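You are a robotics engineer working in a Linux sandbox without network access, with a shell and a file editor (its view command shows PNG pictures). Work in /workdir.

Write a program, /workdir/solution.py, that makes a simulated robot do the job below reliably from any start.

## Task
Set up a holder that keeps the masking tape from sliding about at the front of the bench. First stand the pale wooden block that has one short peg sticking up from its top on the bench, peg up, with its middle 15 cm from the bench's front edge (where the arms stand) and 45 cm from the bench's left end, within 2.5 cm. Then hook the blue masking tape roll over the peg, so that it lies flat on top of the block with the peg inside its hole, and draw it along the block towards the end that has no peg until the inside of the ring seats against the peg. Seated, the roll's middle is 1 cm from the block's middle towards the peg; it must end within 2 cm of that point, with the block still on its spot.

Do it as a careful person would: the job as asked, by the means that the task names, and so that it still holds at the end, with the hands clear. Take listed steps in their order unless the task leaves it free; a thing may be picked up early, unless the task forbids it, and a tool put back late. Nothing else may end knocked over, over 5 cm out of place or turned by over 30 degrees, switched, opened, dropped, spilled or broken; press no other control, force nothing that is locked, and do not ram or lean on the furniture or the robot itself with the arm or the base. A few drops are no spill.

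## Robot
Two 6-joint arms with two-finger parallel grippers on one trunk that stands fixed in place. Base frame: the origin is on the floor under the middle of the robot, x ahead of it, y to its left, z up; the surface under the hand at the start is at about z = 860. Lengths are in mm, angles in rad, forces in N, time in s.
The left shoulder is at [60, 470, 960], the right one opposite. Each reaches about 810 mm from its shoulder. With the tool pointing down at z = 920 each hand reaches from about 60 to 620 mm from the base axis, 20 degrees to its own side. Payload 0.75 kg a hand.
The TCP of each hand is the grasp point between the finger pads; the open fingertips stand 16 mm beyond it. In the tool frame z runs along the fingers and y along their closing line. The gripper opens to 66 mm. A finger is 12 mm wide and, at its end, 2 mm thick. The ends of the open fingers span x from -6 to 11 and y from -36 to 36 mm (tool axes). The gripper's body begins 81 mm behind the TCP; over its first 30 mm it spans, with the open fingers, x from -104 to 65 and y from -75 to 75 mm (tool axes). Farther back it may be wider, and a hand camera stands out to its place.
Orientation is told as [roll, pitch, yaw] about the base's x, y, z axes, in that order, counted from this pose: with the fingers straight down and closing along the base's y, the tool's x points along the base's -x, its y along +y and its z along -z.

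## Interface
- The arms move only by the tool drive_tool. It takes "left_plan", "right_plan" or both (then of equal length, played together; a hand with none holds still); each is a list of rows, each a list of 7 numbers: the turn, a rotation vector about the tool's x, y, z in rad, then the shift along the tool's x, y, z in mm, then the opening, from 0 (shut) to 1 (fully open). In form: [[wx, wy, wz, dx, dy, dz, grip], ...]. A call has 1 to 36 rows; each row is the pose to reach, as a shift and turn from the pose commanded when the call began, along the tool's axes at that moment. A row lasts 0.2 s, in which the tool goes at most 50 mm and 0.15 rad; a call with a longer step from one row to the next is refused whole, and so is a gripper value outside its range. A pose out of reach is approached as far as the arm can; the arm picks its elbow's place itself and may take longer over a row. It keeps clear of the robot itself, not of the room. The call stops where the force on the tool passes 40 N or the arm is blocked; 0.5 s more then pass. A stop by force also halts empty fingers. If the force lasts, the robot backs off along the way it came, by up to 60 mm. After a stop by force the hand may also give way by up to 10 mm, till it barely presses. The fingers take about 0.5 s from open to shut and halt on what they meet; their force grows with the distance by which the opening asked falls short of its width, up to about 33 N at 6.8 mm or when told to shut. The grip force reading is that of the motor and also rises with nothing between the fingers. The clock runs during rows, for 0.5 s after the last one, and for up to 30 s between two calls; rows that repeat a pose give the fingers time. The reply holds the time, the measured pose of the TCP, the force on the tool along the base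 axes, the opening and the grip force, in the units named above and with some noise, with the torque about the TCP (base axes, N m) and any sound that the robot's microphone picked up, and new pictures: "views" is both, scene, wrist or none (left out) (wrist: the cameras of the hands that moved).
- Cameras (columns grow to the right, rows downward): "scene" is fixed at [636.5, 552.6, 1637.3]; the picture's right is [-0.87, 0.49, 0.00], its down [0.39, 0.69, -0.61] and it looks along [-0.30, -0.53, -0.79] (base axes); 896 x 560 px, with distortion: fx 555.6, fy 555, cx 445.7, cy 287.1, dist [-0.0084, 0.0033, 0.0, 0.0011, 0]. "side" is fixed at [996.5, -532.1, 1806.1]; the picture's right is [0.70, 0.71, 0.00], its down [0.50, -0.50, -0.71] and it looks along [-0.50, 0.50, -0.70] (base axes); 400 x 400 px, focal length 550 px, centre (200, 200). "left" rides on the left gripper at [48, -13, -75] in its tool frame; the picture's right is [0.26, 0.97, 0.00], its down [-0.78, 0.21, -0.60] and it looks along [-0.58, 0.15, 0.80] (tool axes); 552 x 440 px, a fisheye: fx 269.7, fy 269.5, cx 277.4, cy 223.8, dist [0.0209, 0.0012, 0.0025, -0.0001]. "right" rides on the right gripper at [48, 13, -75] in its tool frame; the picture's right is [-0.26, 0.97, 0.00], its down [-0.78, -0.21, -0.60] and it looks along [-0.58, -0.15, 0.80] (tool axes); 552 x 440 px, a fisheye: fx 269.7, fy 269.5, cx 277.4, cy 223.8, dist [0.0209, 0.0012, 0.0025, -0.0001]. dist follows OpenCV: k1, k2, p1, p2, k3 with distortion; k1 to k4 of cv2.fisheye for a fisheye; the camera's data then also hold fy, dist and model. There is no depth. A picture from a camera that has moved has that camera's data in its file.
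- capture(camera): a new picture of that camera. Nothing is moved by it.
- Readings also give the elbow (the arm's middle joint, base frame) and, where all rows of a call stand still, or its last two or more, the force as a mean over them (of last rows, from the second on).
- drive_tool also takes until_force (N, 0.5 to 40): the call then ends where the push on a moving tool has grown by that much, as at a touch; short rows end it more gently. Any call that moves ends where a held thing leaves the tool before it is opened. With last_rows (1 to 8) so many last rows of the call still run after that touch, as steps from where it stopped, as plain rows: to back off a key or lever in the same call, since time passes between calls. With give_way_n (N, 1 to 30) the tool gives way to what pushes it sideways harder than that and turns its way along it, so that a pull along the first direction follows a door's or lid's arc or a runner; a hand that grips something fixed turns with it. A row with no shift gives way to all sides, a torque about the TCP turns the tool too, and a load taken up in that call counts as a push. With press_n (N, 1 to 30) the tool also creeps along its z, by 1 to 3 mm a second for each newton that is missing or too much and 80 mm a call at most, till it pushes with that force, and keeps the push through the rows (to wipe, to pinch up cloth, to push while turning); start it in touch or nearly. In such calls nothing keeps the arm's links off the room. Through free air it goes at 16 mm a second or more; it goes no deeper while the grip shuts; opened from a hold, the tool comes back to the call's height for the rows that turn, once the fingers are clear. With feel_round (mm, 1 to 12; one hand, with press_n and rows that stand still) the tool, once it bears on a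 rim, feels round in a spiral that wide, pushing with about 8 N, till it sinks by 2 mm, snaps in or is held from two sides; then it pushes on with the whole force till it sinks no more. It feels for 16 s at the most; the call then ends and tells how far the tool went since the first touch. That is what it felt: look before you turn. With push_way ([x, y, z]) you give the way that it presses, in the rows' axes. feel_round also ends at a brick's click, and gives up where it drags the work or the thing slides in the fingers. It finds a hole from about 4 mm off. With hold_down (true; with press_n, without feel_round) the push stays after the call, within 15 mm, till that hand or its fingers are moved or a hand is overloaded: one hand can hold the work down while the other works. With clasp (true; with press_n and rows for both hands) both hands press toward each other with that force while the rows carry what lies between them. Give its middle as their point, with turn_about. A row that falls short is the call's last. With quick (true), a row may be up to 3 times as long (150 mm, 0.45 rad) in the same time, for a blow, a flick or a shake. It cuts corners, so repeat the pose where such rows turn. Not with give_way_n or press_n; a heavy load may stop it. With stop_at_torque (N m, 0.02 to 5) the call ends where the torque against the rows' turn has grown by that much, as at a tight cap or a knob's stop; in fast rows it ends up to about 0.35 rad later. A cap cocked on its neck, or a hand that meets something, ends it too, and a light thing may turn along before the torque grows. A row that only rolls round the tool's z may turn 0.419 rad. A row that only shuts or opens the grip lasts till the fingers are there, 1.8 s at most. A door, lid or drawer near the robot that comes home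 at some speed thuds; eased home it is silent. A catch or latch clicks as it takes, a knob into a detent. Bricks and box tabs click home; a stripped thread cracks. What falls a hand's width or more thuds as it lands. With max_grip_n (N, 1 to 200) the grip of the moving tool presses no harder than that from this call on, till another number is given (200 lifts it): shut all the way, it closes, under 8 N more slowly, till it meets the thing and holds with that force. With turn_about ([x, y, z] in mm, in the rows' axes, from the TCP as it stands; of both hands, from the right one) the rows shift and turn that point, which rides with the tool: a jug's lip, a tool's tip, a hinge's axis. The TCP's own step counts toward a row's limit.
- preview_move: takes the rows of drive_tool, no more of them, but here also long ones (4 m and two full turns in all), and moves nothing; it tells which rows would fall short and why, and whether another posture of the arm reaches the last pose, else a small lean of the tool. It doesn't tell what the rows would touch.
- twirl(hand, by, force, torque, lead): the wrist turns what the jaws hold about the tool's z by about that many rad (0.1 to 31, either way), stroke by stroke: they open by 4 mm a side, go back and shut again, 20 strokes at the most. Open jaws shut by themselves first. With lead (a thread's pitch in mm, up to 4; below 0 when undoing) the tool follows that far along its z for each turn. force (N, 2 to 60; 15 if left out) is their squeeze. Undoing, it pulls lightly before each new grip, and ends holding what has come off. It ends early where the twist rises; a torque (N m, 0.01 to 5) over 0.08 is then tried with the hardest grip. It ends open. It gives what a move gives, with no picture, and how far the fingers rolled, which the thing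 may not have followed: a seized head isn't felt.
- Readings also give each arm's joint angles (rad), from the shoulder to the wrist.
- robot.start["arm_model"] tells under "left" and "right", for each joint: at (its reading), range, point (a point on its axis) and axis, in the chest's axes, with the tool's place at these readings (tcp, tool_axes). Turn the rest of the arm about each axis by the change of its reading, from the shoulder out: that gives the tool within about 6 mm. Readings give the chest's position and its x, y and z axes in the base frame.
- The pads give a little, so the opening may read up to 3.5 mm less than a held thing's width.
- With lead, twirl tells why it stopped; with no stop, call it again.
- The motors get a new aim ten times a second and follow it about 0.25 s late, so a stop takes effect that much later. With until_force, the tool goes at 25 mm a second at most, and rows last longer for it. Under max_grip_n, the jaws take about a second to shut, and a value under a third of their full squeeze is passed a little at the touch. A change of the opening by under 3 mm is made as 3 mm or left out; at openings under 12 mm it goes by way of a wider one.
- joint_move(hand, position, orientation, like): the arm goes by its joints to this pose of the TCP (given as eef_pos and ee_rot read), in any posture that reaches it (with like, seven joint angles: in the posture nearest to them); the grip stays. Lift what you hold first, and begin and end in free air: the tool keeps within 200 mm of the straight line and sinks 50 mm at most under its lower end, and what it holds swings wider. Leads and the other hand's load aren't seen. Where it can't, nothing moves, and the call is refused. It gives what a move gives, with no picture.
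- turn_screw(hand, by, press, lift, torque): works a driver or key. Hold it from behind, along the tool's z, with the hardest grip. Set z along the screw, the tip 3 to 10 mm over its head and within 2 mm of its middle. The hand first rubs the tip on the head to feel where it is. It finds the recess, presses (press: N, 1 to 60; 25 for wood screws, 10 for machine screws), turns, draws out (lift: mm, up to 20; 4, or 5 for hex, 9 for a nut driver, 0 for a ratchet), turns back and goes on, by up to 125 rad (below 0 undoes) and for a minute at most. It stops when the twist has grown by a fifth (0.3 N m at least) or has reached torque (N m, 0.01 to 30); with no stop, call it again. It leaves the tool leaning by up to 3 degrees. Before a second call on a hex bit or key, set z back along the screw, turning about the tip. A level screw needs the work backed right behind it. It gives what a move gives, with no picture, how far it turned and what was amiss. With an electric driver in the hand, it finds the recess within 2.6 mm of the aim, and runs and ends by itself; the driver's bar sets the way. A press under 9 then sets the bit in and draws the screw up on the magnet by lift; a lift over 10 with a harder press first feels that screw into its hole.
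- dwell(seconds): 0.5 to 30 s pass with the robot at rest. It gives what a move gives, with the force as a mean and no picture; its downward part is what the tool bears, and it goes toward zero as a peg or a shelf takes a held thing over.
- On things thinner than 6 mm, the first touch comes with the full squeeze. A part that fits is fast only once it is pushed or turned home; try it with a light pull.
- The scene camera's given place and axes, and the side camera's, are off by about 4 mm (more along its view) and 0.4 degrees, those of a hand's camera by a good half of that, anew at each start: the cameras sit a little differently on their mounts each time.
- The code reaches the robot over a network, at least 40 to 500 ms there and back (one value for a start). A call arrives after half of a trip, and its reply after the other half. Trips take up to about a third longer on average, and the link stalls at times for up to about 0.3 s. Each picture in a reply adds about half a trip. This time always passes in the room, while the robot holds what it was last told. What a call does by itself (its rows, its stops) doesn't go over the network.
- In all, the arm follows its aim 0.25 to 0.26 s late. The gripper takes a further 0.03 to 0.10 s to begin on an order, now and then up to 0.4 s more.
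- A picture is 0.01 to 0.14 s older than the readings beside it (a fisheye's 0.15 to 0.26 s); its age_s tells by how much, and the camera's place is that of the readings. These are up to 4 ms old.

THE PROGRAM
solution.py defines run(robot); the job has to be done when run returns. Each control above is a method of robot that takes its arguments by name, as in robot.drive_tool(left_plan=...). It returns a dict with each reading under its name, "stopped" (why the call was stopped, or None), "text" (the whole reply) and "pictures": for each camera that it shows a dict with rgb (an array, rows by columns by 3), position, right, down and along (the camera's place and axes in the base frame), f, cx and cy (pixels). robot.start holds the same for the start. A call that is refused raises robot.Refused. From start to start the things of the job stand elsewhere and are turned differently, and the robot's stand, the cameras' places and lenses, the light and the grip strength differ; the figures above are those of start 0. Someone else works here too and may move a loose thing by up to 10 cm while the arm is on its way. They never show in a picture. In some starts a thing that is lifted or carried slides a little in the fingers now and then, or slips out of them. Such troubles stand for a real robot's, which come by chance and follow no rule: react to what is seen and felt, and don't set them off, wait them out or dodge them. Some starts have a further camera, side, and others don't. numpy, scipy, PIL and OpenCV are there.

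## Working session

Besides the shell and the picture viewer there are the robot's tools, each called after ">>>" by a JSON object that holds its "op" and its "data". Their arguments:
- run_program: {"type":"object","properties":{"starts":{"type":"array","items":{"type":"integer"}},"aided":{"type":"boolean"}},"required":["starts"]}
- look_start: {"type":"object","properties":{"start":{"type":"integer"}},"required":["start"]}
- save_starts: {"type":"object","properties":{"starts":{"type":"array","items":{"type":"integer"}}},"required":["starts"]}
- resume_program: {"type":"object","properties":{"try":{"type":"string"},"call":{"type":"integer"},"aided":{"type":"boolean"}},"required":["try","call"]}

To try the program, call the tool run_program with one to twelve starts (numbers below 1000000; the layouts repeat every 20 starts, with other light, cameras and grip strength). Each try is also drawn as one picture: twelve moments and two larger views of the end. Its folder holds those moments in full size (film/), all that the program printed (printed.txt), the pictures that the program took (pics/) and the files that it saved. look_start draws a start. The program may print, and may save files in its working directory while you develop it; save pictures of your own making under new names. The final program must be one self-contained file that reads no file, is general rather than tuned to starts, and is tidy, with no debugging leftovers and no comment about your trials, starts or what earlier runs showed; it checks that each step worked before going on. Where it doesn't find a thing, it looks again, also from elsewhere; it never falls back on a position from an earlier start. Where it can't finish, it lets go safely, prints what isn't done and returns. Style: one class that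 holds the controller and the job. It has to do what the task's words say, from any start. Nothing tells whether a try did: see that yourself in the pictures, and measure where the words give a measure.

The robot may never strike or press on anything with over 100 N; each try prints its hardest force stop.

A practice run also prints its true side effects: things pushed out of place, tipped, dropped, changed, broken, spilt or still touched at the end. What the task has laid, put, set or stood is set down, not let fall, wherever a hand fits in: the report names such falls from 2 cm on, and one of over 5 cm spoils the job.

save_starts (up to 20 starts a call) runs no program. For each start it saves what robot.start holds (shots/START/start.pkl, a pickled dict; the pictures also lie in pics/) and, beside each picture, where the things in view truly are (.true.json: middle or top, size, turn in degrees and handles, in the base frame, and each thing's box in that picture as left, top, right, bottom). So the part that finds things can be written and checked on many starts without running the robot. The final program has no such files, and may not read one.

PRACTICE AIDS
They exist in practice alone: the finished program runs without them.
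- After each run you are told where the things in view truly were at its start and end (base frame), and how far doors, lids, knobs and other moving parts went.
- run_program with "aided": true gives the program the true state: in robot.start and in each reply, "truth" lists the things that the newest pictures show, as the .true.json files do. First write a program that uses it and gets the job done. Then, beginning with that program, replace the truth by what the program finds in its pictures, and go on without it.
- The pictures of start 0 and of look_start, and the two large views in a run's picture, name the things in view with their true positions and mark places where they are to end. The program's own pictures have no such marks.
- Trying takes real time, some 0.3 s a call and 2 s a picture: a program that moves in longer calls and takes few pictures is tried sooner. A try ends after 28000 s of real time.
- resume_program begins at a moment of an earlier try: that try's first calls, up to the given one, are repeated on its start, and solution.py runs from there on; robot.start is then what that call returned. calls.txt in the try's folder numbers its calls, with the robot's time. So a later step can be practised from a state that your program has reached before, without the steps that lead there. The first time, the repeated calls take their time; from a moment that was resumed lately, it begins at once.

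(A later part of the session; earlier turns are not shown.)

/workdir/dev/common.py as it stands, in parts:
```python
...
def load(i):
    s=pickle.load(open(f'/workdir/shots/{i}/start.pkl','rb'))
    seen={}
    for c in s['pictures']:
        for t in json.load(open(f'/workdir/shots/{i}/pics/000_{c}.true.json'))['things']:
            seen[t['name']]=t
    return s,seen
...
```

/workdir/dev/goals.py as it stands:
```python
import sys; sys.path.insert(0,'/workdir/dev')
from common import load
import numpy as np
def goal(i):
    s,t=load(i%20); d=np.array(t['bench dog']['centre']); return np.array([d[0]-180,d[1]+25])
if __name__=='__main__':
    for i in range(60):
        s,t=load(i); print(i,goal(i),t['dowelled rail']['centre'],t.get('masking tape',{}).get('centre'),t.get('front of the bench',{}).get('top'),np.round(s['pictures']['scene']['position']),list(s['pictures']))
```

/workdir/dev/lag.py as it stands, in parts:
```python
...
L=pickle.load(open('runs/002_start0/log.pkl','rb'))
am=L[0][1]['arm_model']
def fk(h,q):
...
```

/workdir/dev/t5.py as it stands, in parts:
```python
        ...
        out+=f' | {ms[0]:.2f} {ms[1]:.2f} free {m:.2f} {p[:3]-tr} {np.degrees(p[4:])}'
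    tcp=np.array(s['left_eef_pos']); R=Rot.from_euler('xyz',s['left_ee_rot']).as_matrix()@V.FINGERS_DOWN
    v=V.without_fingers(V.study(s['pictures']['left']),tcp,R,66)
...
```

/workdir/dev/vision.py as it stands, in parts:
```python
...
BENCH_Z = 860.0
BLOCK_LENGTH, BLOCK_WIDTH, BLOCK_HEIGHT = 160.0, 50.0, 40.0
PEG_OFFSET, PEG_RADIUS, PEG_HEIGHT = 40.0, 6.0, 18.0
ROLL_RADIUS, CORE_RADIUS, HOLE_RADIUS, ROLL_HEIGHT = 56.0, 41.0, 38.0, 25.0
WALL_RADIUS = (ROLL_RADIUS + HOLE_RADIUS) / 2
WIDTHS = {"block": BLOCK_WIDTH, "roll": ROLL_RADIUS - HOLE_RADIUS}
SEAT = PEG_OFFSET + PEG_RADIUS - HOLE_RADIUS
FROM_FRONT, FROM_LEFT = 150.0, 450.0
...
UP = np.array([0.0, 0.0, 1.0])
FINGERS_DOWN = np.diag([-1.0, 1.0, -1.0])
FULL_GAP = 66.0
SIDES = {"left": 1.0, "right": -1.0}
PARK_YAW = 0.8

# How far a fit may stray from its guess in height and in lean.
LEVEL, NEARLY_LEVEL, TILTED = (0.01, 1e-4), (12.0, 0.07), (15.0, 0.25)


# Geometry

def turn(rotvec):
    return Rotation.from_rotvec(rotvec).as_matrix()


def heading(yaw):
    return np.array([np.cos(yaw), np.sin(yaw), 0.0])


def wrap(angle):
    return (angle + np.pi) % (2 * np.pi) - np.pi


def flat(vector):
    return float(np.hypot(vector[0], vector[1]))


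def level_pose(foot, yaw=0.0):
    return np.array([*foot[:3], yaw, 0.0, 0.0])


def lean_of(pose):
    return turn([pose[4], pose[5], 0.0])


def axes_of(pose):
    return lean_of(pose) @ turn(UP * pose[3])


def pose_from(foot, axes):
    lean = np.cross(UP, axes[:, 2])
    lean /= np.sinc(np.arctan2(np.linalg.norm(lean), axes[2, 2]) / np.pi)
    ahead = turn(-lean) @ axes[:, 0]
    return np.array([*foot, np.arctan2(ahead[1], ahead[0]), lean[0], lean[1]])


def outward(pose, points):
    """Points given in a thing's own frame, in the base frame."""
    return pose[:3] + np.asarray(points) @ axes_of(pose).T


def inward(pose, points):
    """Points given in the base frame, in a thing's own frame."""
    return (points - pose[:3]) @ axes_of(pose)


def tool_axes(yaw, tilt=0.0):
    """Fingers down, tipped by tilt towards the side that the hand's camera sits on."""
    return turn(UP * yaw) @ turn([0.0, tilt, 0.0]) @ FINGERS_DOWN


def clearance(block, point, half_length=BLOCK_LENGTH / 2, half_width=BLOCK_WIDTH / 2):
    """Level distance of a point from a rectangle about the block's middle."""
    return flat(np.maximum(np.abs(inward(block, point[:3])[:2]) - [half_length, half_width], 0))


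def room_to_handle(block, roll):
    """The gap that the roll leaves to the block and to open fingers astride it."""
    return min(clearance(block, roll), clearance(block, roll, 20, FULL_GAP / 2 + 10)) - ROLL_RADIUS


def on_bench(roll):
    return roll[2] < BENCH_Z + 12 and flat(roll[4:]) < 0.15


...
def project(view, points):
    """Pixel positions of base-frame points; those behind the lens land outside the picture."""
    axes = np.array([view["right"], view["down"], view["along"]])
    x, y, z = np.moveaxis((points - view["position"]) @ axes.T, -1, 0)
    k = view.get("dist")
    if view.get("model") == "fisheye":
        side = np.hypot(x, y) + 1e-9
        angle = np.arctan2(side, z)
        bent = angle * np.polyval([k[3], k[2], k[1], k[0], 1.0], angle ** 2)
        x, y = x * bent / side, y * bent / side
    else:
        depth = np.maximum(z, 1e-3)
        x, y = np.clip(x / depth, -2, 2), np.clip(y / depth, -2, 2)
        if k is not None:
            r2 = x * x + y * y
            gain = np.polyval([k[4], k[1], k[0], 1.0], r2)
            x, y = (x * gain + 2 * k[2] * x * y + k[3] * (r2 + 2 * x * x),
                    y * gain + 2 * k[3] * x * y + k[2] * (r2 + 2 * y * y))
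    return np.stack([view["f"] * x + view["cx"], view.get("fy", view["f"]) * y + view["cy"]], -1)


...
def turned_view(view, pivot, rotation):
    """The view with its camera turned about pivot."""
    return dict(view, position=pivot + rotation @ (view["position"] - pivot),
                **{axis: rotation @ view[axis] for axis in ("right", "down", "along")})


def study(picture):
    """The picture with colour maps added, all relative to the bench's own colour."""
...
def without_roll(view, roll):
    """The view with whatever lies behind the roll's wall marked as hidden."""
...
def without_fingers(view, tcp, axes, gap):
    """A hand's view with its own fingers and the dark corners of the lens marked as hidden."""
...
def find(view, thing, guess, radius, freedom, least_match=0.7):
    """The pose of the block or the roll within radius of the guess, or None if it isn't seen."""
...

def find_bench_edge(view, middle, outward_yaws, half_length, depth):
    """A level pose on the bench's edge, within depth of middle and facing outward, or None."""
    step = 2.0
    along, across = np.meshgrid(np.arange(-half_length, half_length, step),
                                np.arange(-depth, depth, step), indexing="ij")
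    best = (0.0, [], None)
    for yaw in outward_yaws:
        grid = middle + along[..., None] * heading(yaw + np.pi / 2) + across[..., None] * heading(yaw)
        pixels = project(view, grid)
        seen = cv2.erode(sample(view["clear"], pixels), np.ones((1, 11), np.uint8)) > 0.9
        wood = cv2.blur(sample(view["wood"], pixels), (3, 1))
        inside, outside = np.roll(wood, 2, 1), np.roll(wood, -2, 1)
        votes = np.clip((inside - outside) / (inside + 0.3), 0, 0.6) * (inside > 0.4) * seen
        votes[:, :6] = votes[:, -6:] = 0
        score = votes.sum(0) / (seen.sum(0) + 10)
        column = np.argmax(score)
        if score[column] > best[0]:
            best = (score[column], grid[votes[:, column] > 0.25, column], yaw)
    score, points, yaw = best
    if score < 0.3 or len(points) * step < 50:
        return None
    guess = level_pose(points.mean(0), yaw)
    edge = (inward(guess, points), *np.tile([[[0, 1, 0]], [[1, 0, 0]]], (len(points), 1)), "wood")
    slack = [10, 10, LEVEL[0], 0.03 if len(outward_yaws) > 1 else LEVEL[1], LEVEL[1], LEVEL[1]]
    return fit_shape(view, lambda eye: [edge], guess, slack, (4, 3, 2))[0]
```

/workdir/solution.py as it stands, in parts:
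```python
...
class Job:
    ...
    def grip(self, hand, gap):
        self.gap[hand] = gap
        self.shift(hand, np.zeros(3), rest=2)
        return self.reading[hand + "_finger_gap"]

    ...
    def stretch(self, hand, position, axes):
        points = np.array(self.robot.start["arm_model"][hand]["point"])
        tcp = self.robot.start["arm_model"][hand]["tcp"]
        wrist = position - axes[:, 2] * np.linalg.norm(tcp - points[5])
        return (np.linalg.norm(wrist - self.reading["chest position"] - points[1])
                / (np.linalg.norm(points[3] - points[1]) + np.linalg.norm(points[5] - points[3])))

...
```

```bash
cd /workdir; python - <<'E'
import re
s=open('dev/vision.py').read()
s=s.replace('''PARK_YAW = 0.8

# How far a fit may stray from its guess in height and in lean.
LEVEL, NEARLY_LEVEL, TILTED = (0.01, 1e-4), (12.0, 0.07), (15.0, 0.25)
''','''PARK_YAW = 0.8
TILTS = np.radians([15, 20, 25, 30, 35])

# How the things are handled: the block by its middle, the roll by its wall.
GRIP_POINTS = {"block": [0.0, 0.0, 30.0], "roll": [0.0, -(ROLL_RADIUS + HOLE_RADIUS) / 2, 23.0]}
WIDTHS = {"block": BLOCK_WIDTH, "roll": ROLL_RADIUS - HOLE_RADIUS}
OPENINGS = {"block": FULL_GAP, "roll": 46.0}
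CARRY_HEIGHT, OVER_PEG = 35.0, PEG_HEIGHT + 14.0
LANDING = SEAT + 22.0

# How far a fit may stray from its guess in height and in lean.
LEVEL, NEARLY_LEVEL, TILTED, ANYHOW = (0.01, 1e-4), (12.0, 0.07), (15.0, 0.25), (200.0, 0.25)
''')
s=s.replace('''WALL_RADIUS = (ROLL_RADIUS + HOLE_RADIUS) / 2
WIDTHS = {"block": BLOCK_WIDTH, "roll": ROLL_RADIUS - HOLE_RADIUS}
''','')
s=s.replace('''def on_bench(roll):
    return roll[2] < BENCH_Z + 12 and flat(roll[4:]) < 0.15
''','''def lies_flat(pose):
    return flat(pose[4:]) < 0.15


def on_bench(pose):
    return lies_flat(pose) and pose[2] < BENCH_Z + BLOCK_HEIGHT / 2


def raised(pose, height):
    return pose + [0, 0, height, 0, 0, 0]


def on_block(block, along):
    """The roll's pose on the block's top, with its grip point towards the end that has no peg."""
    return np.array([*outward(block, [along, 0, BLOCK_HEIGHT]), block[3] - np.pi / 2, *block[4:]])


def grip_pose(thing, pose, twist, tilt):
    return outward(pose, GRIP_POINTS[thing]), axes_of(pose) @ tool_axes(twist, tilt)


def play_at_peg(block, roll):
    """The gap between the peg and the inside of the ring."""
    return HOLE_RADIUS - PEG_RADIUS - flat(inward(block, roll[:3]) - [PEG_OFFSET, 0, 0])


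def is_hooked(block, roll, within):
    """Whether the roll's rim lies within so much of the block's top, with the peg in the hole."""
    lift = abs(inward(block, roll[:3])[2] - BLOCK_HEIGHT) + ROLL_RADIUS * flat(roll[4:] - block[4:])
    return lift < within and play_at_peg(block, roll) > -4
''')
s=s.replace('''def find_bench_edge(view, middle, outward_yaws, half_length, depth):
    """A level pose on the bench's edge, within depth of middle and facing outward, or None."""
    step = 2.0
    along, across = np.meshgrid(np.arange(-half_length, half_length, step),
                                np.arange(-depth, depth, step), indexing="ij")
    best = (0.0, [], None)
    for yaw in outward_yaws:
        grid = middle + along[..., None] * heading(yaw + np.pi / 2) + across[..., None] * heading(yaw)
''','''def find_bench_edge(view, middle, facing, half_length, depth):
    """A level pose on the edge within depth of middle that faces about this way, or None."""
    step = 2.0
    along, across = np.meshgrid(np.arange(-half_length, half_length, step),
                                np.arange(-depth, depth, step), indexing="ij")
    best = (0.0, [], None)
    for yaw in facing + np.radians(np.arange(-8, 8.1, 0.5)):
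        grid = middle + along[..., None] * heading(yaw + np.pi / 2) + across[..., None] * heading(yaw)
''')
s=s.replace('''    slack = [10, 10, LEVEL[0], 0.03 if len(outward_yaws) > 1 else LEVEL[1], LEVEL[1], LEVEL[1]]
    return fit_shape(view, lambda eye: [edge], guess, slack, (4, 3, 2))[0]
''','''    slack = [10, 10, LEVEL[0], 0.03, LEVEL[1], LEVEL[1]]
    return fit_shape(view, lambda eye: [edge], guess, slack, (4, 3, 2))[0]


def aligned_on_roll(view, roll, freedom):
    """The view, shifted and turned so that it shows the roll at this pose; None without the roll."""
    seen = find(view, "roll", roll, 120, freedom)
    if seen is None:
        return None
    view = turned_view(view, seen[:3], lean_of(roll) @ lean_of(seen).T)
    return dict(view, position=view["position"] + roll[:3] - seen[:3])
''')
open('dev/vision.py','w').write(s)
E
cat > dev/job.py <<'E'


class TapeHolder:
    """Works one hand at a time. A step that goes wrong raises RuntimeError and is begun afresh."""

    def __init__(self, robot):
        self.robot = robot
        self.reading = dict(robot.start)
        self.fixed_cameras = [name for name in ("scene", "side") if name in robot.start["pictures"]]
        self.hand = "left"
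        self.opening = FULL_GAP
        self.aim = {hand: self.read_axes(hand) for hand in SIDES}  # as last commanded
        self.lean = dict.fromkeys(SIDES, np.eye(3))  # how the hand's readings tilt what is level
        self.load = None  # the held thing's name, and its foot and axes in the tool's frame
        self.origin = None  # where the held thing was picked up
        self.spot = self.block = None
        self.to_do = "the block is not on its spot, and the roll is not hooked on"

    # Readings

    def read_axes(self, hand):
        return Rotation.from_euler("xyz", self.reading[hand + "_ee_rot"]).as_matrix() @ FINGERS_DOWN

    @property
    def tcp(self):
        return np.array(self.reading[self.hand + "_eef_pos"])

    @property
    def axes(self):
        return self.lean[self.hand].T @ self.read_axes(self.hand)

    @property
    def gap(self):
        return self.reading[self.hand + "_finger_gap"]

    @property
    def load_pose(self):
        _, foot, axes = self.load
        return pose_from(self.tcp + self.axes @ foot, self.axes @ axes)

    def note_load(self, thing, pose):
        self.load = thing, self.axes.T @ (pose[:3] - self.tcp), self.axes.T @ axes_of(pose)

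    def hold_for(self, pose):
        """The tool's position and axes that put the held thing at this pose."""
        _, foot, axes = self.load
        axes = axes_of(pose) @ axes.T
        return pose[:3] - axes @ foot, axes

    def strain(self, hand, position, axes):
        """The share of the arm's reach or of its wrist's roll that a pose takes, whichever is more."""
        model = self.robot.start["arm_model"][hand]
        shoulder, elbow, wrist = np.array(model["point"])[[1, 3, 5]]
        reach = np.linalg.norm(elbow - shoulder) + np.linalg.norm(wrist - elbow)
        arm = (position - axes[:, 2] * np.linalg.norm(model["tcp"] - wrist)
               - self.reading["chest position"] - shoulder)
        yaw = np.arctan2(-axes[0, 1], axes[1, 1])
        roll = wrap(yaw - np.arctan2(arm[1], arm[0]))
        return max(np.linalg.norm(arm) / (0.97 * reach), abs(roll) / 2.85)

    def can_reach(self, hand, thing, poses, twist, tilt):
        """Whether the hand can hold the thing at each pose, and a hand's width above it."""
        grips = [grip_pose(thing, raised(pose, height), twist, tilt) for pose in poses for height in (0, 60)]
        return all(self.strain(hand, *grip) < 1 for grip in grips)

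    # Moving

    def shift(self, offset, axes=None, step=30.0, rest=0):
        """Move the commanded pose on by offset, and turn it by as much as the tool is off axes."""
        aim = self.aim[self.hand]
        spin = np.zeros(3) if axes is None else Rotation.from_matrix(self.axes.T @ axes).as_rotvec()
        count = min(int(max(np.linalg.norm(offset) / step, np.linalg.norm(spin) / 0.12)) + 1, 36 - rest)
        shares = [*np.arange(1, count + 1) / count, *[1.0] * rest]
        rows = [[*(spin * s).tolist(), *(offset @ aim * s).tolist(), self.opening / FULL_GAP] for s in shares]
        reply = self.robot.drive_tool(**{self.hand + "_plan": rows})
        self.reading.update(reply)
        self.aim[self.hand] = self.read_axes(self.hand) if reply["stopped"] else aim @ turn(spin)
        if self.load is not None and self.gap < WIDTHS[self.load[0]] / 2:
            thing, self.load = self.load[0], None
            raise RuntimeError(f"the {thing} slipped out of the fingers")
        if reply["stopped"]:
            raise RuntimeError(f"the {self.hand} hand was stopped ({reply['stopped']})")

    def move(self, position, axes, within=2.0, step=30.0):
        """Go to a pose. The soft joints stop short of it, so what is left is commanded again."""
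        for _ in range(8):
            angle = Rotation.from_matrix(self.axes.T @ axes).magnitude()
            if np.linalg.norm(position - self.tcp) < within and angle < 0.01 * within:
                return
            self.shift(position - self.tcp, axes, step)
        if np.linalg.norm(position - self.tcp) > within + 6:
            raise RuntimeError(f"the {self.hand} hand did not get to {np.round(position)}")

    def grip(self, opening):
        self.opening = opening
        self.shift(np.zeros(3), rest=2)

    def rise_to(self, z):
        if self.tcp[2] < z:
            self.move(np.array([*self.tcp[:2], z]), self.axes, 5.0, 15.0)

    def lower(self, position, axes):
        """Go straight down in shrinking steps, to position or till something is in the way."""
        stalled = 0.0
        while (height := self.tcp[2] - position[2]) > 1.0 and stalled < 26:
            drop = min(max(0.5 * height, min(height, 6.0)), 20.0)
            self.shift(position + UP * (height - drop) - self.tcp, axes, 10.0)
            sunk = position[2] + height - self.tcp[2]
            stalled = stalled + drop - sunk if sunk < 0.5 * drop else 0.0

    def park(self):
        """Take the empty hand up and to its side, out of the cameras' way."""
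        side = SIDES[self.hand]
        self.rise_to(BENCH_Z + 120)
        self.opening = FULL_GAP
        self.move(np.array([270.0, side * 400, BENCH_Z + 220]), tool_axes(-side * PARK_YAW), 20.0, 45.0)

    # Looking

    def view(self, camera):
        view = study(self.robot.capture(camera=camera)["pictures"][camera])
        if camera not in SIDES:
            return view
        view = without_fingers(view, self.tcp, self.read_axes(camera), self.gap)
        return turned_view(view, self.tcp, self.lean[camera].T)

    def level_on(self, pose):
        """Use a thing that lies flat as the hand's spirit level; returns its corrected pose."""
        self.lean[self.hand] = self.lean[self.hand] @ lean_of(pose)
        return level_pose(self.tcp + lean_of(pose).T @ (pose[:3] - self.tcp), pose[3])

    def see_load(self):
        """See how the held thing sits in the fingers now; returns the view."""
        view, thing = self.view(self.hand), self.load[0]
        pose = find(view, thing, self.load_pose, 25, TILTED)
        if pose is not None:
            self.note_load(thing, pose)
        elif thing == "roll":
            raise RuntimeError("the roll is not where it should be in the fingers")
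        return view

    def see_block_under(self, view, roll, block):
        block = find(without_roll(view, roll), "block", block, 30, NEARLY_LEVEL, 0.45)
        if block is None:
            raise RuntimeError("the block is not under the roll")
        return block

    def see_holder(self, block, roll):
        """Poses of the block and of the roll that lies on it."""
        view = self.view(self.hand)
        roll = find(view, "roll", roll, 25, NEARLY_LEVEL)
        if roll is None:
            raise RuntimeError("the roll is not on the block")
        return self.see_block_under(view, roll, block), roll

    def locate(self, thing, roll=None):
        """Find a thing with the fixed cameras or else with the hands', looking past the roll."""
        def seen_by(camera, near, radius, freedom):
            view = self.view(camera)
            view = view if roll is None else without_roll(view, roll)
            return view, find(view, thing, level_pose([*near, BENCH_Z]), radius, freedom)

        for camera in self.fixed_cameras:
            view, pose = seen_by(camera, (420, 50), 450, ANYHOW if thing == "roll" else LEVEL)
            if pose is not None and lies_flat(pose):
                z = BENCH_Z if on_bench(pose) else BENCH_Z + BLOCK_HEIGHT
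                sight = pose[:3] - view["position"]
                return level_pose(pose[:3] + sight * (z - pose[2]) / sight[2], pose[3])
            if pose is not None:
                return pose
        for hand in sorted(SIDES, reverse=thing == "block"):
            self.hand = hand
            for x, y in ((320, 330), (320, 110), (420, 150), (450, 330)):
                self.move(np.array([x, SIDES[hand] * y, BENCH_Z + 220]), tool_axes(0), 15.0)
                _, pose = seen_by(hand, self.tcp[:2] + [60, 0], 220, NEARLY_LEVEL)
                if pose is not None:
                    pose = self.level_on(pose) if lies_flat(pose) else pose
                    break
            self.park()
            if pose is not None:
                return pose
        raise RuntimeError(f"the {thing} is nowhere to be seen")

    def views_about(self, roll):
        """Views from the fixed cameras and then from the left hand, all aligned on the roll."""
        for camera in self.fixed_cameras:
            yield aligned_on_roll(self.view(camera), roll, LEVEL)
        self.hand = "left"
        for offset in ([-40, 130, 200], [-110, 60, 220], [-40, 220, 220]):
            self.move(roll[:3] + offset, tool_axes(-0.25, 0.1), 15.0)
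            yield aligned_on_roll(self.view("left"), roll, NEARLY_LEVEL)

    def find_spot(self, roll):
        """The block's pose at its spot: along the front edge, with the peg to the right."""
        front, ends = None, []
        for count, view in enumerate(self.views_about(roll), 1):
            if view is not None:
                if front is None:
                    front = find_bench_edge(view, np.array([300, 50, BENCH_Z]), np.pi, 300, 200)
                end = find_bench_edge(view, np.array([460, 500, BENCH_Z]), np.pi / 2, 200, 250)
                ends += [] if end is None else [end[:3]]
            if front is not None and ends and count >= len(self.fixed_cameras):
                spans = inward(front, np.array(ends))[:, 1]
                if np.ptp(spans) < 15 or len(spans) > 2:
                    self.park()
                    spot = outward(front, [-FROM_FRONT, np.median(spans) + FROM_LEFT, 0])
                    return level_pose(spot, wrap(front[3] + np.pi / 2))
        raise RuntimeError("the bench's front edge or left end is nowhere to be seen")

    # Handling

    def take(self, thing, surveyed, twist, tilt):
        """Grip a thing; returns how the hand's sight of it differs from the surveyed pose."""
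        self.opening = OPENINGS[thing]
        pose, drift = surveyed, np.inf
        for height, leeway in ((120, 45), (58, 15), (58, 15), (58, 15)):
            position, axes = grip_pose(thing, pose, twist, tilt)
            self.move(position + UP * height, axes, 8.0 if height > 100 else 3.0)
            freedom = NEARLY_LEVEL if lies_flat(surveyed) else TILTED
            seen = find(self.view(self.hand), thing, pose, 130, freedom, 0.55)
            if seen is None:
                raise RuntimeError(f"the {self.hand} hand does not see the {thing}")
            seen = self.level_on(seen) if lies_flat(surveyed) else seen
            pose, drift = seen, flat(seen - pose)
            if drift > leeway:
                raise RuntimeError(f"the {thing} has been moved")
            if height < 100 and drift < 4:
                break
        position, axes = grip_pose(thing, pose, twist, tilt)
        self.lower(position, axes)
        if self.tcp[2] > position[2] + 5:
            raise RuntimeError(f"something keeps the fingers from the {thing}")
        self.grip(0.0)
        if abs(self.gap - WIDTHS[thing]) > 4:
            raise RuntimeError(f"the fingers missed the {thing}")
        self.origin = pose
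        self.note_load(thing, pose)
        self.see_load()
        return np.array([*(pose[:3] - surveyed[:3]), wrap(pose[3] - surveyed[3]), 0, 0])

    def take_roll(self, roll, goal):
        """Grip the roll's wall where the fingers are clear of the block, in reach of the goal too."""
        self.hand = "left"
        for yaw in np.radians([-150, -120, -180, -90, -60, -30]):
            pose = np.array([*roll[:3], yaw, *roll[4:]])
            fingers = outward(pose, np.linspace([0, -22, 0], [0, -74, 0], 5))
            if on_bench(roll):
                clear = min(clearance(self.block, point) for point in fingers) > 18
            else:
                clear = min(flat(inward(self.block, point) - [PEG_OFFSET, 0, 0]) for point in fingers) > 30
            for tilt in TILTS:
                if clear and self.can_reach("left", "roll", [pose, goal], 0.0, tilt):
                    return self.take("roll", pose, 0.0, tilt)
        raise RuntimeError("the roll is out of reach")

    def carry(self, pose):
        """Lift the held thing to the height of this pose, and then bring it there."""
        self.rise_to(self.tcp[2] + pose[2] - self.load_pose[2])
        self.see_load()
        self.move(*self.hold_for(pose), 5.0, 20.0)

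    def set_down(self, pose):
        """Lower the held thing to this pose and on, till it sinks no more."""
        position, axes = self.hold_for(pose)
        self.lower(position + UP * 4, axes)
        stalled = 0.0
        while stalled < 7 and self.tcp[2] > position[2] - 20:
            before = self.tcp[2]
            self.shift(-3 * UP)
            sunk = before - self.tcp[2]
            stalled = stalled + 3 - sunk if sunk < 1.5 else 0.0
        self.shift(UP * stalled)

    def put_on_bench(self, pose, height):
        self.carry(raised(pose, height))
        self.see_load()
        self.set_down(pose)
        self.see_load()
        if self.load_pose[2] > pose[2] + 10 or not lies_flat(self.load_pose):
            raise RuntimeError(f"something lies under the {self.load[0]}")
        self.let_go()

    def let_go(self):
        opening = FULL_GAP if self.load is None else OPENINGS[self.load[0]]
        self.load = None
        self.grip(opening)
        self.park()

    def recover(self):
        """Put a held thing back, or else down where it is, and clear the hand away."""
        for put_back in (True, False, False):
            try:
                if self.load is not None:
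                    if put_back:
                        height = CARRY_HEIGHT if self.load[0] == "block" else BLOCK_HEIGHT + OVER_PEG
                        self.carry(raised(self.origin, height))
                    self.set_down(self.origin if put_back else
                                  level_pose([*self.load_pose[:2], BENCH_Z], self.load_pose[3]))
                return self.let_go()
            except (RuntimeError, self.robot.Refused) as trouble:
                print(f"While clearing the hand away: {trouble}.")

    # The job

    def plan_block_move(self, roll):
        """(hand, twist, tilt, stop) to bring the block farthest towards its spot, or None."""
        way = self.spot - self.block
        way[3] = np.clip(wrap(way[3]), -0.8, 0.8)
        for share in np.linspace(1, 0.2, 17):
            path = [self.block + part * way for part in np.linspace(0, share, 8)]
            room = [room_to_handle(pose, roll) for pose in path]
            # The longer the way, the less exactly the block comes down.
            if min(room) < 2 or room[-1] < 5 + 0.08 * share * flat(way):
                continue
            for tilt in TILTS:
                for hand, twist in (("right", 0.0), ("left", np.pi), ("right", np.pi), ("left", 0.0)):
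                    if self.can_reach(hand, "block", path, twist, tilt):
                        return hand, twist, tilt, path[-1]
        return None

    def move_block(self, roll):
        plan = self.plan_block_move(roll)
        if plan is not None:
            self.hand, twist, tilt, stop = plan
            self.put_on_bench(stop + self.take("block", self.block, twist, tilt), CARRY_HEIGHT)
        elif min(room_to_handle(pose, roll) for pose in np.linspace(self.block, self.spot, 8)) < 30:
            self.move_roll_aside(roll)
        else:
            raise RuntimeError("the block is out of reach")

    def move_roll_aside(self, roll):
        left = min(inward(self.spot, self.block[:3])[0], 0) - 210
        aside = level_pose(outward(self.spot, [left, -30, 0]), np.radians(-150))
        self.put_on_bench(aside + self.take_roll(roll, aside), BLOCK_HEIGHT + OVER_PEG)

    def hook_roll(self, roll):
        """Lay the roll on the block round the peg; returns both poses as the hand sees them."""
        block = self.block + self.take_roll(roll, on_block(self.block, LANDING))
        self.carry(raised(on_block(block, LANDING), OVER_PEG))
        for _ in range(5):
            block = self.see_block_under(self.see_load(), self.load_pose, block)
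            landing = on_block(block, LANDING)
            if flat(self.load_pose - landing) < 5 and flat(self.load_pose[4:] - landing[4:]) < 0.06:
                break
            self.move(*self.hold_for(raised(landing, OVER_PEG - 4)), 2.5)
        else:
            raise RuntimeError("the roll does not line up with the peg")
        self.set_down(landing)
        block = self.see_block_under(self.see_load(), self.load_pose, block)
        roll = self.load_pose
        if not is_hooked(block, roll, 10):
            raise RuntimeError("the roll has not come down round the peg")
        self.load = None
        self.grip(WIDTHS["roll"] + 10)
        return block, roll

    def draw_roll(self, block, roll):
        """Draw the loose roll along with the finger in its hole, till it meets the peg."""
        axes, start, last_play = self.axes, block, np.inf
        for _ in range(10):
            block, roll = self.see_holder(block, roll)
            play = play_at_peg(block, roll)
            behind_peg = inward(block, roll[:3])[0] < SEAT + 5
            if behind_peg and (play < 0.8 or play < 3 and play > last_play - 0.5):
                break
            if flat(block - start) > 12:
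                raise RuntimeError("the block slides along with the roll")
            along = inward(block, self.tcp)[0] - (min(play + 1.5, 8.0) if behind_peg else 8.0)
            self.move(outward(block, [along, 0, BLOCK_HEIGHT + 28]), axes, 1.5, 3.0)
            last_play = play
        else:
            raise RuntimeError("the roll does not come up to the peg")
        self.move(self.tcp + heading(block[3]) * 5, axes)
        self.grip(40.0)
        self.rise_to(self.tcp[2] + 50)
        block, roll = self.see_holder(block, roll)
        if not is_hooked(block, roll, 7) or play_at_peg(block, roll) > 4:
            raise RuntimeError("the roll has not stayed seated")
        self.park()

    def holder_is_on_spot(self):
        """With the hands away, see that the seated roll is where it belongs."""
        seat = on_block(self.spot, SEAT)
        for camera in self.fixed_cameras:
            roll = find(self.view(camera), "roll", seat, 150, LEVEL)
            if roll is not None:
                return flat(roll - seat) < 20
        return flat(self.locate("roll") - seat) < 30

    def advance(self, tolerance):
        """Look at the bench and do the next step; True once the job is done."""
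        for hand in SIDES:
            self.hand = hand
            self.park()
        roll = self.locate("roll")
        if self.spot is None:
            self.spot = self.find_spot(roll)
        if on_bench(roll) or self.block is None:
            self.block = self.locate("block", roll)
        on_spot = flat(self.block - self.spot) < tolerance and abs(wrap(self.block - self.spot)[3]) < 0.2
        self.to_do = ("the roll is not seated against the peg" if on_spot else
                      "the block is not on its spot, and the roll is not hooked on")
        if not on_bench(roll):
            self.move_roll_aside(roll)
        elif not on_spot:
            self.move_block(roll)
        else:
            self.draw_roll(*self.hook_roll(roll))
            self.to_do = "the block has not stayed on its spot"
            return self.holder_is_on_spot()
        return False

    def run(self):
        for attempt in range(14):
            try:
                if self.advance(tolerance=min(7 + attempt, 14)):
                    print("Done: the block is on its spot and the roll is seated against the peg.")
                    return
            except (RuntimeError, self.robot.Refused) as trouble:
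                print(f"Looking again, as {trouble}.")
                self.recover()
        print(f"Not done: {self.to_do}.")


def run(robot):
    TapeHolder(robot).run()
E
cat > dev/shim.py <<'E'


# ---- development logging, not part of the final program ----
import pickle as _pickle, builtins as _b
_LOG = []
def _n(): return sum(1 for e in _LOG if e[0] not in ("start", "mark", "note"))
def _say(*a):
    _b.print(*a); _LOG.append(("note", a, {}))
class _Log:
    def __init__(s, robot):
        s._r = robot; s.start = robot.start; s.Refused = robot.Refused; _LOG.append(("start", {}, robot.start))
    def __getattr__(s, name):
        def call(**k):
            rep = getattr(s._r, name)(**k)
            _LOG.append((name, k, rep))
            if rep.get("stopped"): _say("  #", _n(), "STOPPED", rep["stopped"])
            if name == "capture":
                T = {t["name"]: t for t in rep.get("truth") or []}
                _say("  #", _n(), k["camera"], *[f'{w.split()[-1]} {[round(c) for c in T[w]["centre"]]} y{T[w].get("yaw")} t{T[w].get("tilt")}' for w in ("dowelled rail", "masking tape") if w in T], *([f'PEG {T["dowel peg"]["now"]}'] if T.get("dowel peg", {}).get("now", 0) > 0.3 else []))
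            return rep
        return call
_fit = fit_shape
def fit_shape(view, edges_of, guess, slack, reaches):
    out = _fit(view, edges_of, guess, slack, reaches)
    name = {block_edges: "block", roll_edges: "roll"}.get(edges_of, "edge")
    _LOG.append(("mark", (name, out, guess, slack, {k: v for k, v in view.items() if k in ("position", "right", "down", "along")}), {}))
    _say(f"      {name} vis {out[1]:.2f} match {out[2]:.2f}", np.round(out[0][:3], 1), np.round(np.degrees(out[0][3:]), 1))
    return out
def _trace(name):
    f = getattr(TapeHolder, name)
    def g(self, *a, **k):
        _say(f"> {name} #{_n()} {self.hand}", *[np.round(x, 2) if isinstance(x, (np.ndarray, float)) else x for x in a if not isinstance(x, dict)])
        out = f(self, *a, **k)
        if name in ("find_spot", "set_down", "take", "lower"): _say(f"< {name} #{_n()}", out if out is None else np.round(out, 2), "tcp", self.tcp, "gap", self.gap)
        return out
    setattr(TapeHolder, name, g)
np.set_printoptions(suppress=True, linewidth=200)
for _m in ("find_spot", "take", "carry", "set_down", "move_block", "move_roll_aside", "hook_roll", "draw_roll", "recover", "holder_is_on_spot"): _trace(_m)
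_run = run
def run(robot):
    try:
        _run(_Log(robot))
    finally:
        _b.print("calls", _n(), "time", [e[2].get("time_s") for e in _LOG if e[2].get("time_s")][-1])
        _pickle.dump(_LOG, open("log.pkl", "wb"))
E
cat > dev/t3.py <<'E'
import sys,time; sys.path.insert(0,'dev')
from common import *
import vision as V
from goals import goal as G
from scipy.spatial.transform import Rotation as Rot
np.set_printoptions(precision=1,suppress=True,linewidth=200)
for i in range(int(sys.argv[1]),int(sys.argv[2])):
    s,t=load(i); out=f'{i:2d}'; goal=G(i); tr=np.r_[t['masking tape']['centre'][:2],860]
    roll=V.level_pose(tr)
    for c in ('scene','side','left'):
        v=V.study(s['pictures'][c])
        if c=='left':
            tcp=np.array(s['left_eef_pos']); R=Rot.from_euler('xyz',s['left_ee_rot']).as_matrix()@V.FINGERS_DOWN
            v=V.without_fingers(v,tcp,R,66)
        v=V.aligned_on_roll(v,roll,V.LEVEL if c!='left' else V.NEARLY_LEVEL)
        if v is None: out+=' | no roll'; continue
        f=V.find_bench_edge(v,np.array([300,50,860.]),np.pi,300,200)
        e=V.find_bench_edge(v,np.array([460,500,860.]),np.pi/2,200,250)
        out+=' | '+('       -       ' if f is None else f'F {f[0]+150-goal[0]:5.1f} y{np.degrees(f[3])-180:5.1f} ')
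        out+=('       -       ' if e is None else f'E {e[1]-450-goal[1]:5.1f} y{np.degrees(e[3])-90:5.1f} ')
    print(out)
E
export OMP_NUM_THREADS=1; time (python dev/t3.py 0 30 > /tmp/x1 & python dev/t3.py 30 60 > /tmp/x2; wait); cat /tmp/x1 /tmp/x2
```

```text
 0 | F   1.9 y  0.2        -        | F  -1.5 y -0.6 E  -3.6 y -0.2  | F  -6.9 y -1.5        -       
 1 | F  -1.7 y -0.4 E   0.5 y -0.5  | F  -1.5 y -0.1        -        | F  -3.7 y -1.8 E -12.5 y -0.1 
 2 | F   3.0 y  0.6 E  -4.5 y  0.2  | F  -0.9 y -0.1        -        | no roll
 3 | F  -0.6 y -0.1 E  -2.2 y -0.3  | F  -0.6 y -0.2 E  -2.8 y  0.2  | F   2.0 y  0.8 E  -4.0 y  0.1 
 4 | F  -0.3 y -0.0 E  -1.3 y  0.1  | F  -1.7 y -0.3 E  -3.0 y -0.3  | F  -3.8 y -0.8 E   1.1 y -2.1 
 5 | F   0.4 y  0.3 E  -0.2 y  0.4  | F  -0.7 y -0.0        -        | F  -3.4 y -0.6        -       
 6 | F  -1.9 y  0.4 E   4.1 y -0.3  | F  -2.7 y -0.3 E  -1.1 y -0.3  | F  14.5 y  2.9 E -12.0 y  2.1 
 7 | F   0.9 y  0.3 E  -0.9 y  0.2  | F  -0.0 y  0.1        -        | F  -0.1 y -0.0        -       
 8 | F   0.8 y  0.1        -        | F  -0.4 y -0.1 E  -2.1 y -0.2  | F   4.3 y  3.6        -       
 9 | F  -3.0 y -0.4 E  -1.7 y -0.3  | F  -0.0 y -0.0 E   8.5 y  7.8  | F -17.3 y -5.1 E  -1.6 y -6.3 
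10 | F   1.9 y  0.2 E  -3.1 y  0.2  | F  -0.7 y  0.0        -        | F -14.6 y -4.2 E   3.5 y -5.2 
11 | F  -1.0 y -0.2 E  -3.2 y -0.2  | F   0.2 y  0.2        -        | F   1.8 y  1.1 E  -5.4 y -0.8 
12 | F  -2.2 y -1.4 E  -3.2 y  0.6  | F   0.5 y  0.1 E  -1.0 y  0.5  | F   0.8 y  0.6        -       
13 | F  -0.1 y  0.1 E  -1.0 y -0.1  | F   0.8 y  0.2 E  -2.3 y  0.2  | F   5.9 y  2.0 E  -3.1 y  1.9 
14 | F   1.8 y  0.1 E  -1.9 y  0.1  | F  -2.4 y -0.1        -        | no roll
15 | F   0.1 y  0.0 E  -5.0 y -0.1  | F   0.4 y  0.2        -        | F  -0.9 y  0.3 E  -6.2 y -0.4 
16 | F   1.7 y  0.3        -        | F  -1.2 y -0.2        -        | F  -9.9 y -2.0        -       
17 | F   1.8 y  0.1 E  -2.7 y -0.2  | F   0.7 y  0.1        -        | F -16.9 y -4.6        -       
18 | F   0.5 y -0.1 E  -2.6 y  0.3  | F   0.0 y  0.2        -        | F  -0.6 y -0.4 E  -3.3 y -0.6 
19 | F   1.9 y  0.5        -        | F   0.3 y  0.1 E  -2.0 y  0.1  | F   4.8 y  0.5 E  -7.0 y  0.5 
20 | F   3.6 y  0.4 E  -3.0 y  0.6  | F  -0.8 y -0.1        -        | F  -7.7 y -1.7        -       
21 | F   1.6 y  0.2        -        | F  -0.4 y  0.1 E   0.8 y -0.2  | F  -4.7 y -1.5 E  -1.6 y -1.3 
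22 | F  -0.6 y  0.0 E  -0.5 y  0.9  | F   0.6 y  0.1 E  -2.9 y  0.3  | F   3.1 y  1.3 E  -5.5 y  1.8 
23 | F  -0.8 y -0.2 E   5.5 y  5.5  | F  -1.4 y -0.1 E  -1.2 y -0.0  | F   0.7 y  0.9 E  -4.5 y  0.8 
24 | F   0.0 y  0.1 E  -2.3 y -1.9  | F   0.2 y  0.3 E  -1.0 y  0.1  | F  -3.7 y -0.7 E  -1.0 y -1.2 
25 | F   2.4 y  0.6        -        | F  -0.7 y -0.2        -        | F  -2.3 y -0.1        -       
26 | F   2.5 y -0.5        -        | F  -0.8 y  0.0 E  -1.7 y -0.1  | F  17.0 y  3.2 E -13.9 y  2.4 
27 | F  -0.2 y -0.4 E  -6.6 y -0.0  | F   0.2 y  0.2        -        | F  -1.5 y -0.5 E  -2.4 y -1.4 
28 | F  -0.1 y  0.0 E  -2.6 y  0.1  | F  -0.5 y  0.0        -        | F   4.8 y  3.6 E  -5.8 y  4.1 
29 | F   0.7 y  0.1 E  -2.4 y  0.2  | F  -0.7 y -0.2 E  -2.5 y  0.4  | F  -8.7 y -5.5 E   0.2 y -6.3 
30 | F   0.5 y  0.4 E  -2.1 y -0.1  | F  -0.2 y  0.3        -        | F -13.5 y -4.6 E   7.7 y -5.3 
31 | F  -1.5 y -0.4        -        | F  -0.1 y  0.4 E   1.2 y  0.0  | F   1.5 y  1.4 E  -4.9 y  0.5 
32 | F  -0.6 y  0.1 E  -0.6 y -0.1  | F  -2.6 y -1.2 E  -3.1 y  0.3  | F   0.3 y  0.8 E   1.6 y  0.1 
33 | F  -0.5 y  0.1        -        | F  -1.8 y -0.0 E  -0.1 y -0.3  | F   4.9 y  1.7 E  -5.5 y  2.3 
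34 | F  -2.0 y -0.3 E  -1.6 y -0.2  | F  -1.2 y -0.2 E  -2.3 y -0.4  | F  -3.9 y -0.6 E   0.3 y -1.4 
35 | F  -2.4 y -0.1 E   1.8 y  0.6  | F  -0.4 y  0.1 E  -1.5 y -0.1  | F  -1.8 y  0.7 E   1.9 y -0.4 
36 | F   0.4 y -0.1 E  -3.5 y  0.1  | F  -0.7 y -0.0        -        | F  -9.8 y -1.8        -       
37 | F  -2.6 y -0.4 E  -1.5 y -0.4  | F  -0.7 y  0.1        -        | F -28.0 y -4.4        -       
38 | F   1.2 y  0.2 E  -3.8 y  0.4  | F   1.0 y  0.1 E  -3.6 y  0.2  | F  -2.4 y -0.3 E  -0.1 y -2.5 
39 | F  -0.3 y -0.0 E  -1.7 y -0.0  | F   0.6 y -0.1        -        | F   1.7 y  0.6 E  -5.0 y  0.6 
40 | F  -0.2 y -0.1        -        | F   0.1 y  0.3 E   0.4 y  0.1  | F  -3.9 y -0.9 E   4.0 y -1.4 
41 | F   1.2 y  0.2 E  -0.8 y  0.5  | F  -2.5 y -0.2        -        | F  -5.2 y -1.8 E  -6.3 y -1.6 
42 | F  -0.5 y  0.1        -        | F  -1.0 y -0.0 E   1.8 y -0.0  | F   3.6 y  1.4 E  -2.0 y  2.0 
43 | F   1.2 y  0.4 E   0.1 y -0.2  | F  -2.3 y -0.3        -        | F   1.5 y  0.5 E  -4.9 y -0.1 
44 | F   1.2 y  0.7 E   0.8 y  0.3  | F   0.3 y  0.2 E  -1.0 y  0.5  | F  -4.8 y -0.7 E  -1.5 y -1.7 
45 | F  -0.8 y -0.3        -        | F  -0.6 y -0.0 E  -1.9 y -0.6  | F  -2.9 y -0.4        -       
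46 | F  -2.0 y  0.3        -        | F  -0.1 y  0.1 E  -1.5 y  0.3  | F   9.2 y  2.8 E  -6.3 y  1.8 
47 | F   0.3 y -0.0        -        | F  -3.3 y -0.8 E  -1.4 y -0.1  | F  -1.7 y -0.3 E  -2.8 y -1.4 
48 | F   0.4 y  0.5 E  -1.2 y  0.2  | F  -0.3 y -0.1        -        | F   6.2 y  4.2 E  -5.5 y  3.6 
49 | F  -0.5 y -0.2 E  -2.9 y -0.1  | F   0.7 y -0.1 E  -3.2 y  0.5  | F -17.5 y -5.0 E   6.3 y -5.9 
50 | F   2.0 y  0.5 E  -1.7 y  0.6  | F  -0.2 y -0.1        -        | F -15.6 y -4.6 E   2.2 y -6.5 
51 | F   1.0 y  0.5        -        | F  -0.4 y  0.1 E  -1.5 y  0.1  | F   1.7 y  1.4 E  -4.3 y  0.7 
52 | F   1.3 y -0.1 E  -5.0 y  0.0  | F   0.4 y -0.0 E  -1.1 y -0.1  | F   0.1 y  0.4        -       
53 | F  -4.3 y -0.3 E  -0.6 y -0.2  | F   0.5 y  0.2 E  -1.2 y -0.0  | F   7.8 y  2.0        -       
54 | F   1.5 y  0.0 E  -2.0 y  0.4  | F  -1.0 y -0.1        -        | no roll
55 | F  -2.4 y -0.7        -        | F  -0.3 y  0.2 E   0.0 y  0.1  | F   0.6 y  0.9 E  -0.1 y -0.0 
56 | F  -0.4 y -0.3 E  -4.3 y -0.2  | F  -0.5 y  0.1        -        | F -11.7 y -2.1        -       
57 | F   1.7 y  0.2 E   2.0 y  4.5  | F  -1.8 y -0.1 E  -1.8 y -0.1  | F -17.8 y -5.0        -       
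58 | F  -2.1 y -0.2 E  -1.4 y -0.1  | F  -1.2 y -0.2        -        | F  -0.9 y -0.6 E  -5.4 y -0.8 
59 | F  -0.8 y -0.5 E  -1.5 y -0.2  | F  -1.1 y -0.2 E  -1.0 y -0.6  | F   0.2 y  0.7 E  -2.9 y  0.2 
real	1m1.755s
user	1m41.558s
sys	0m0.:00s
```

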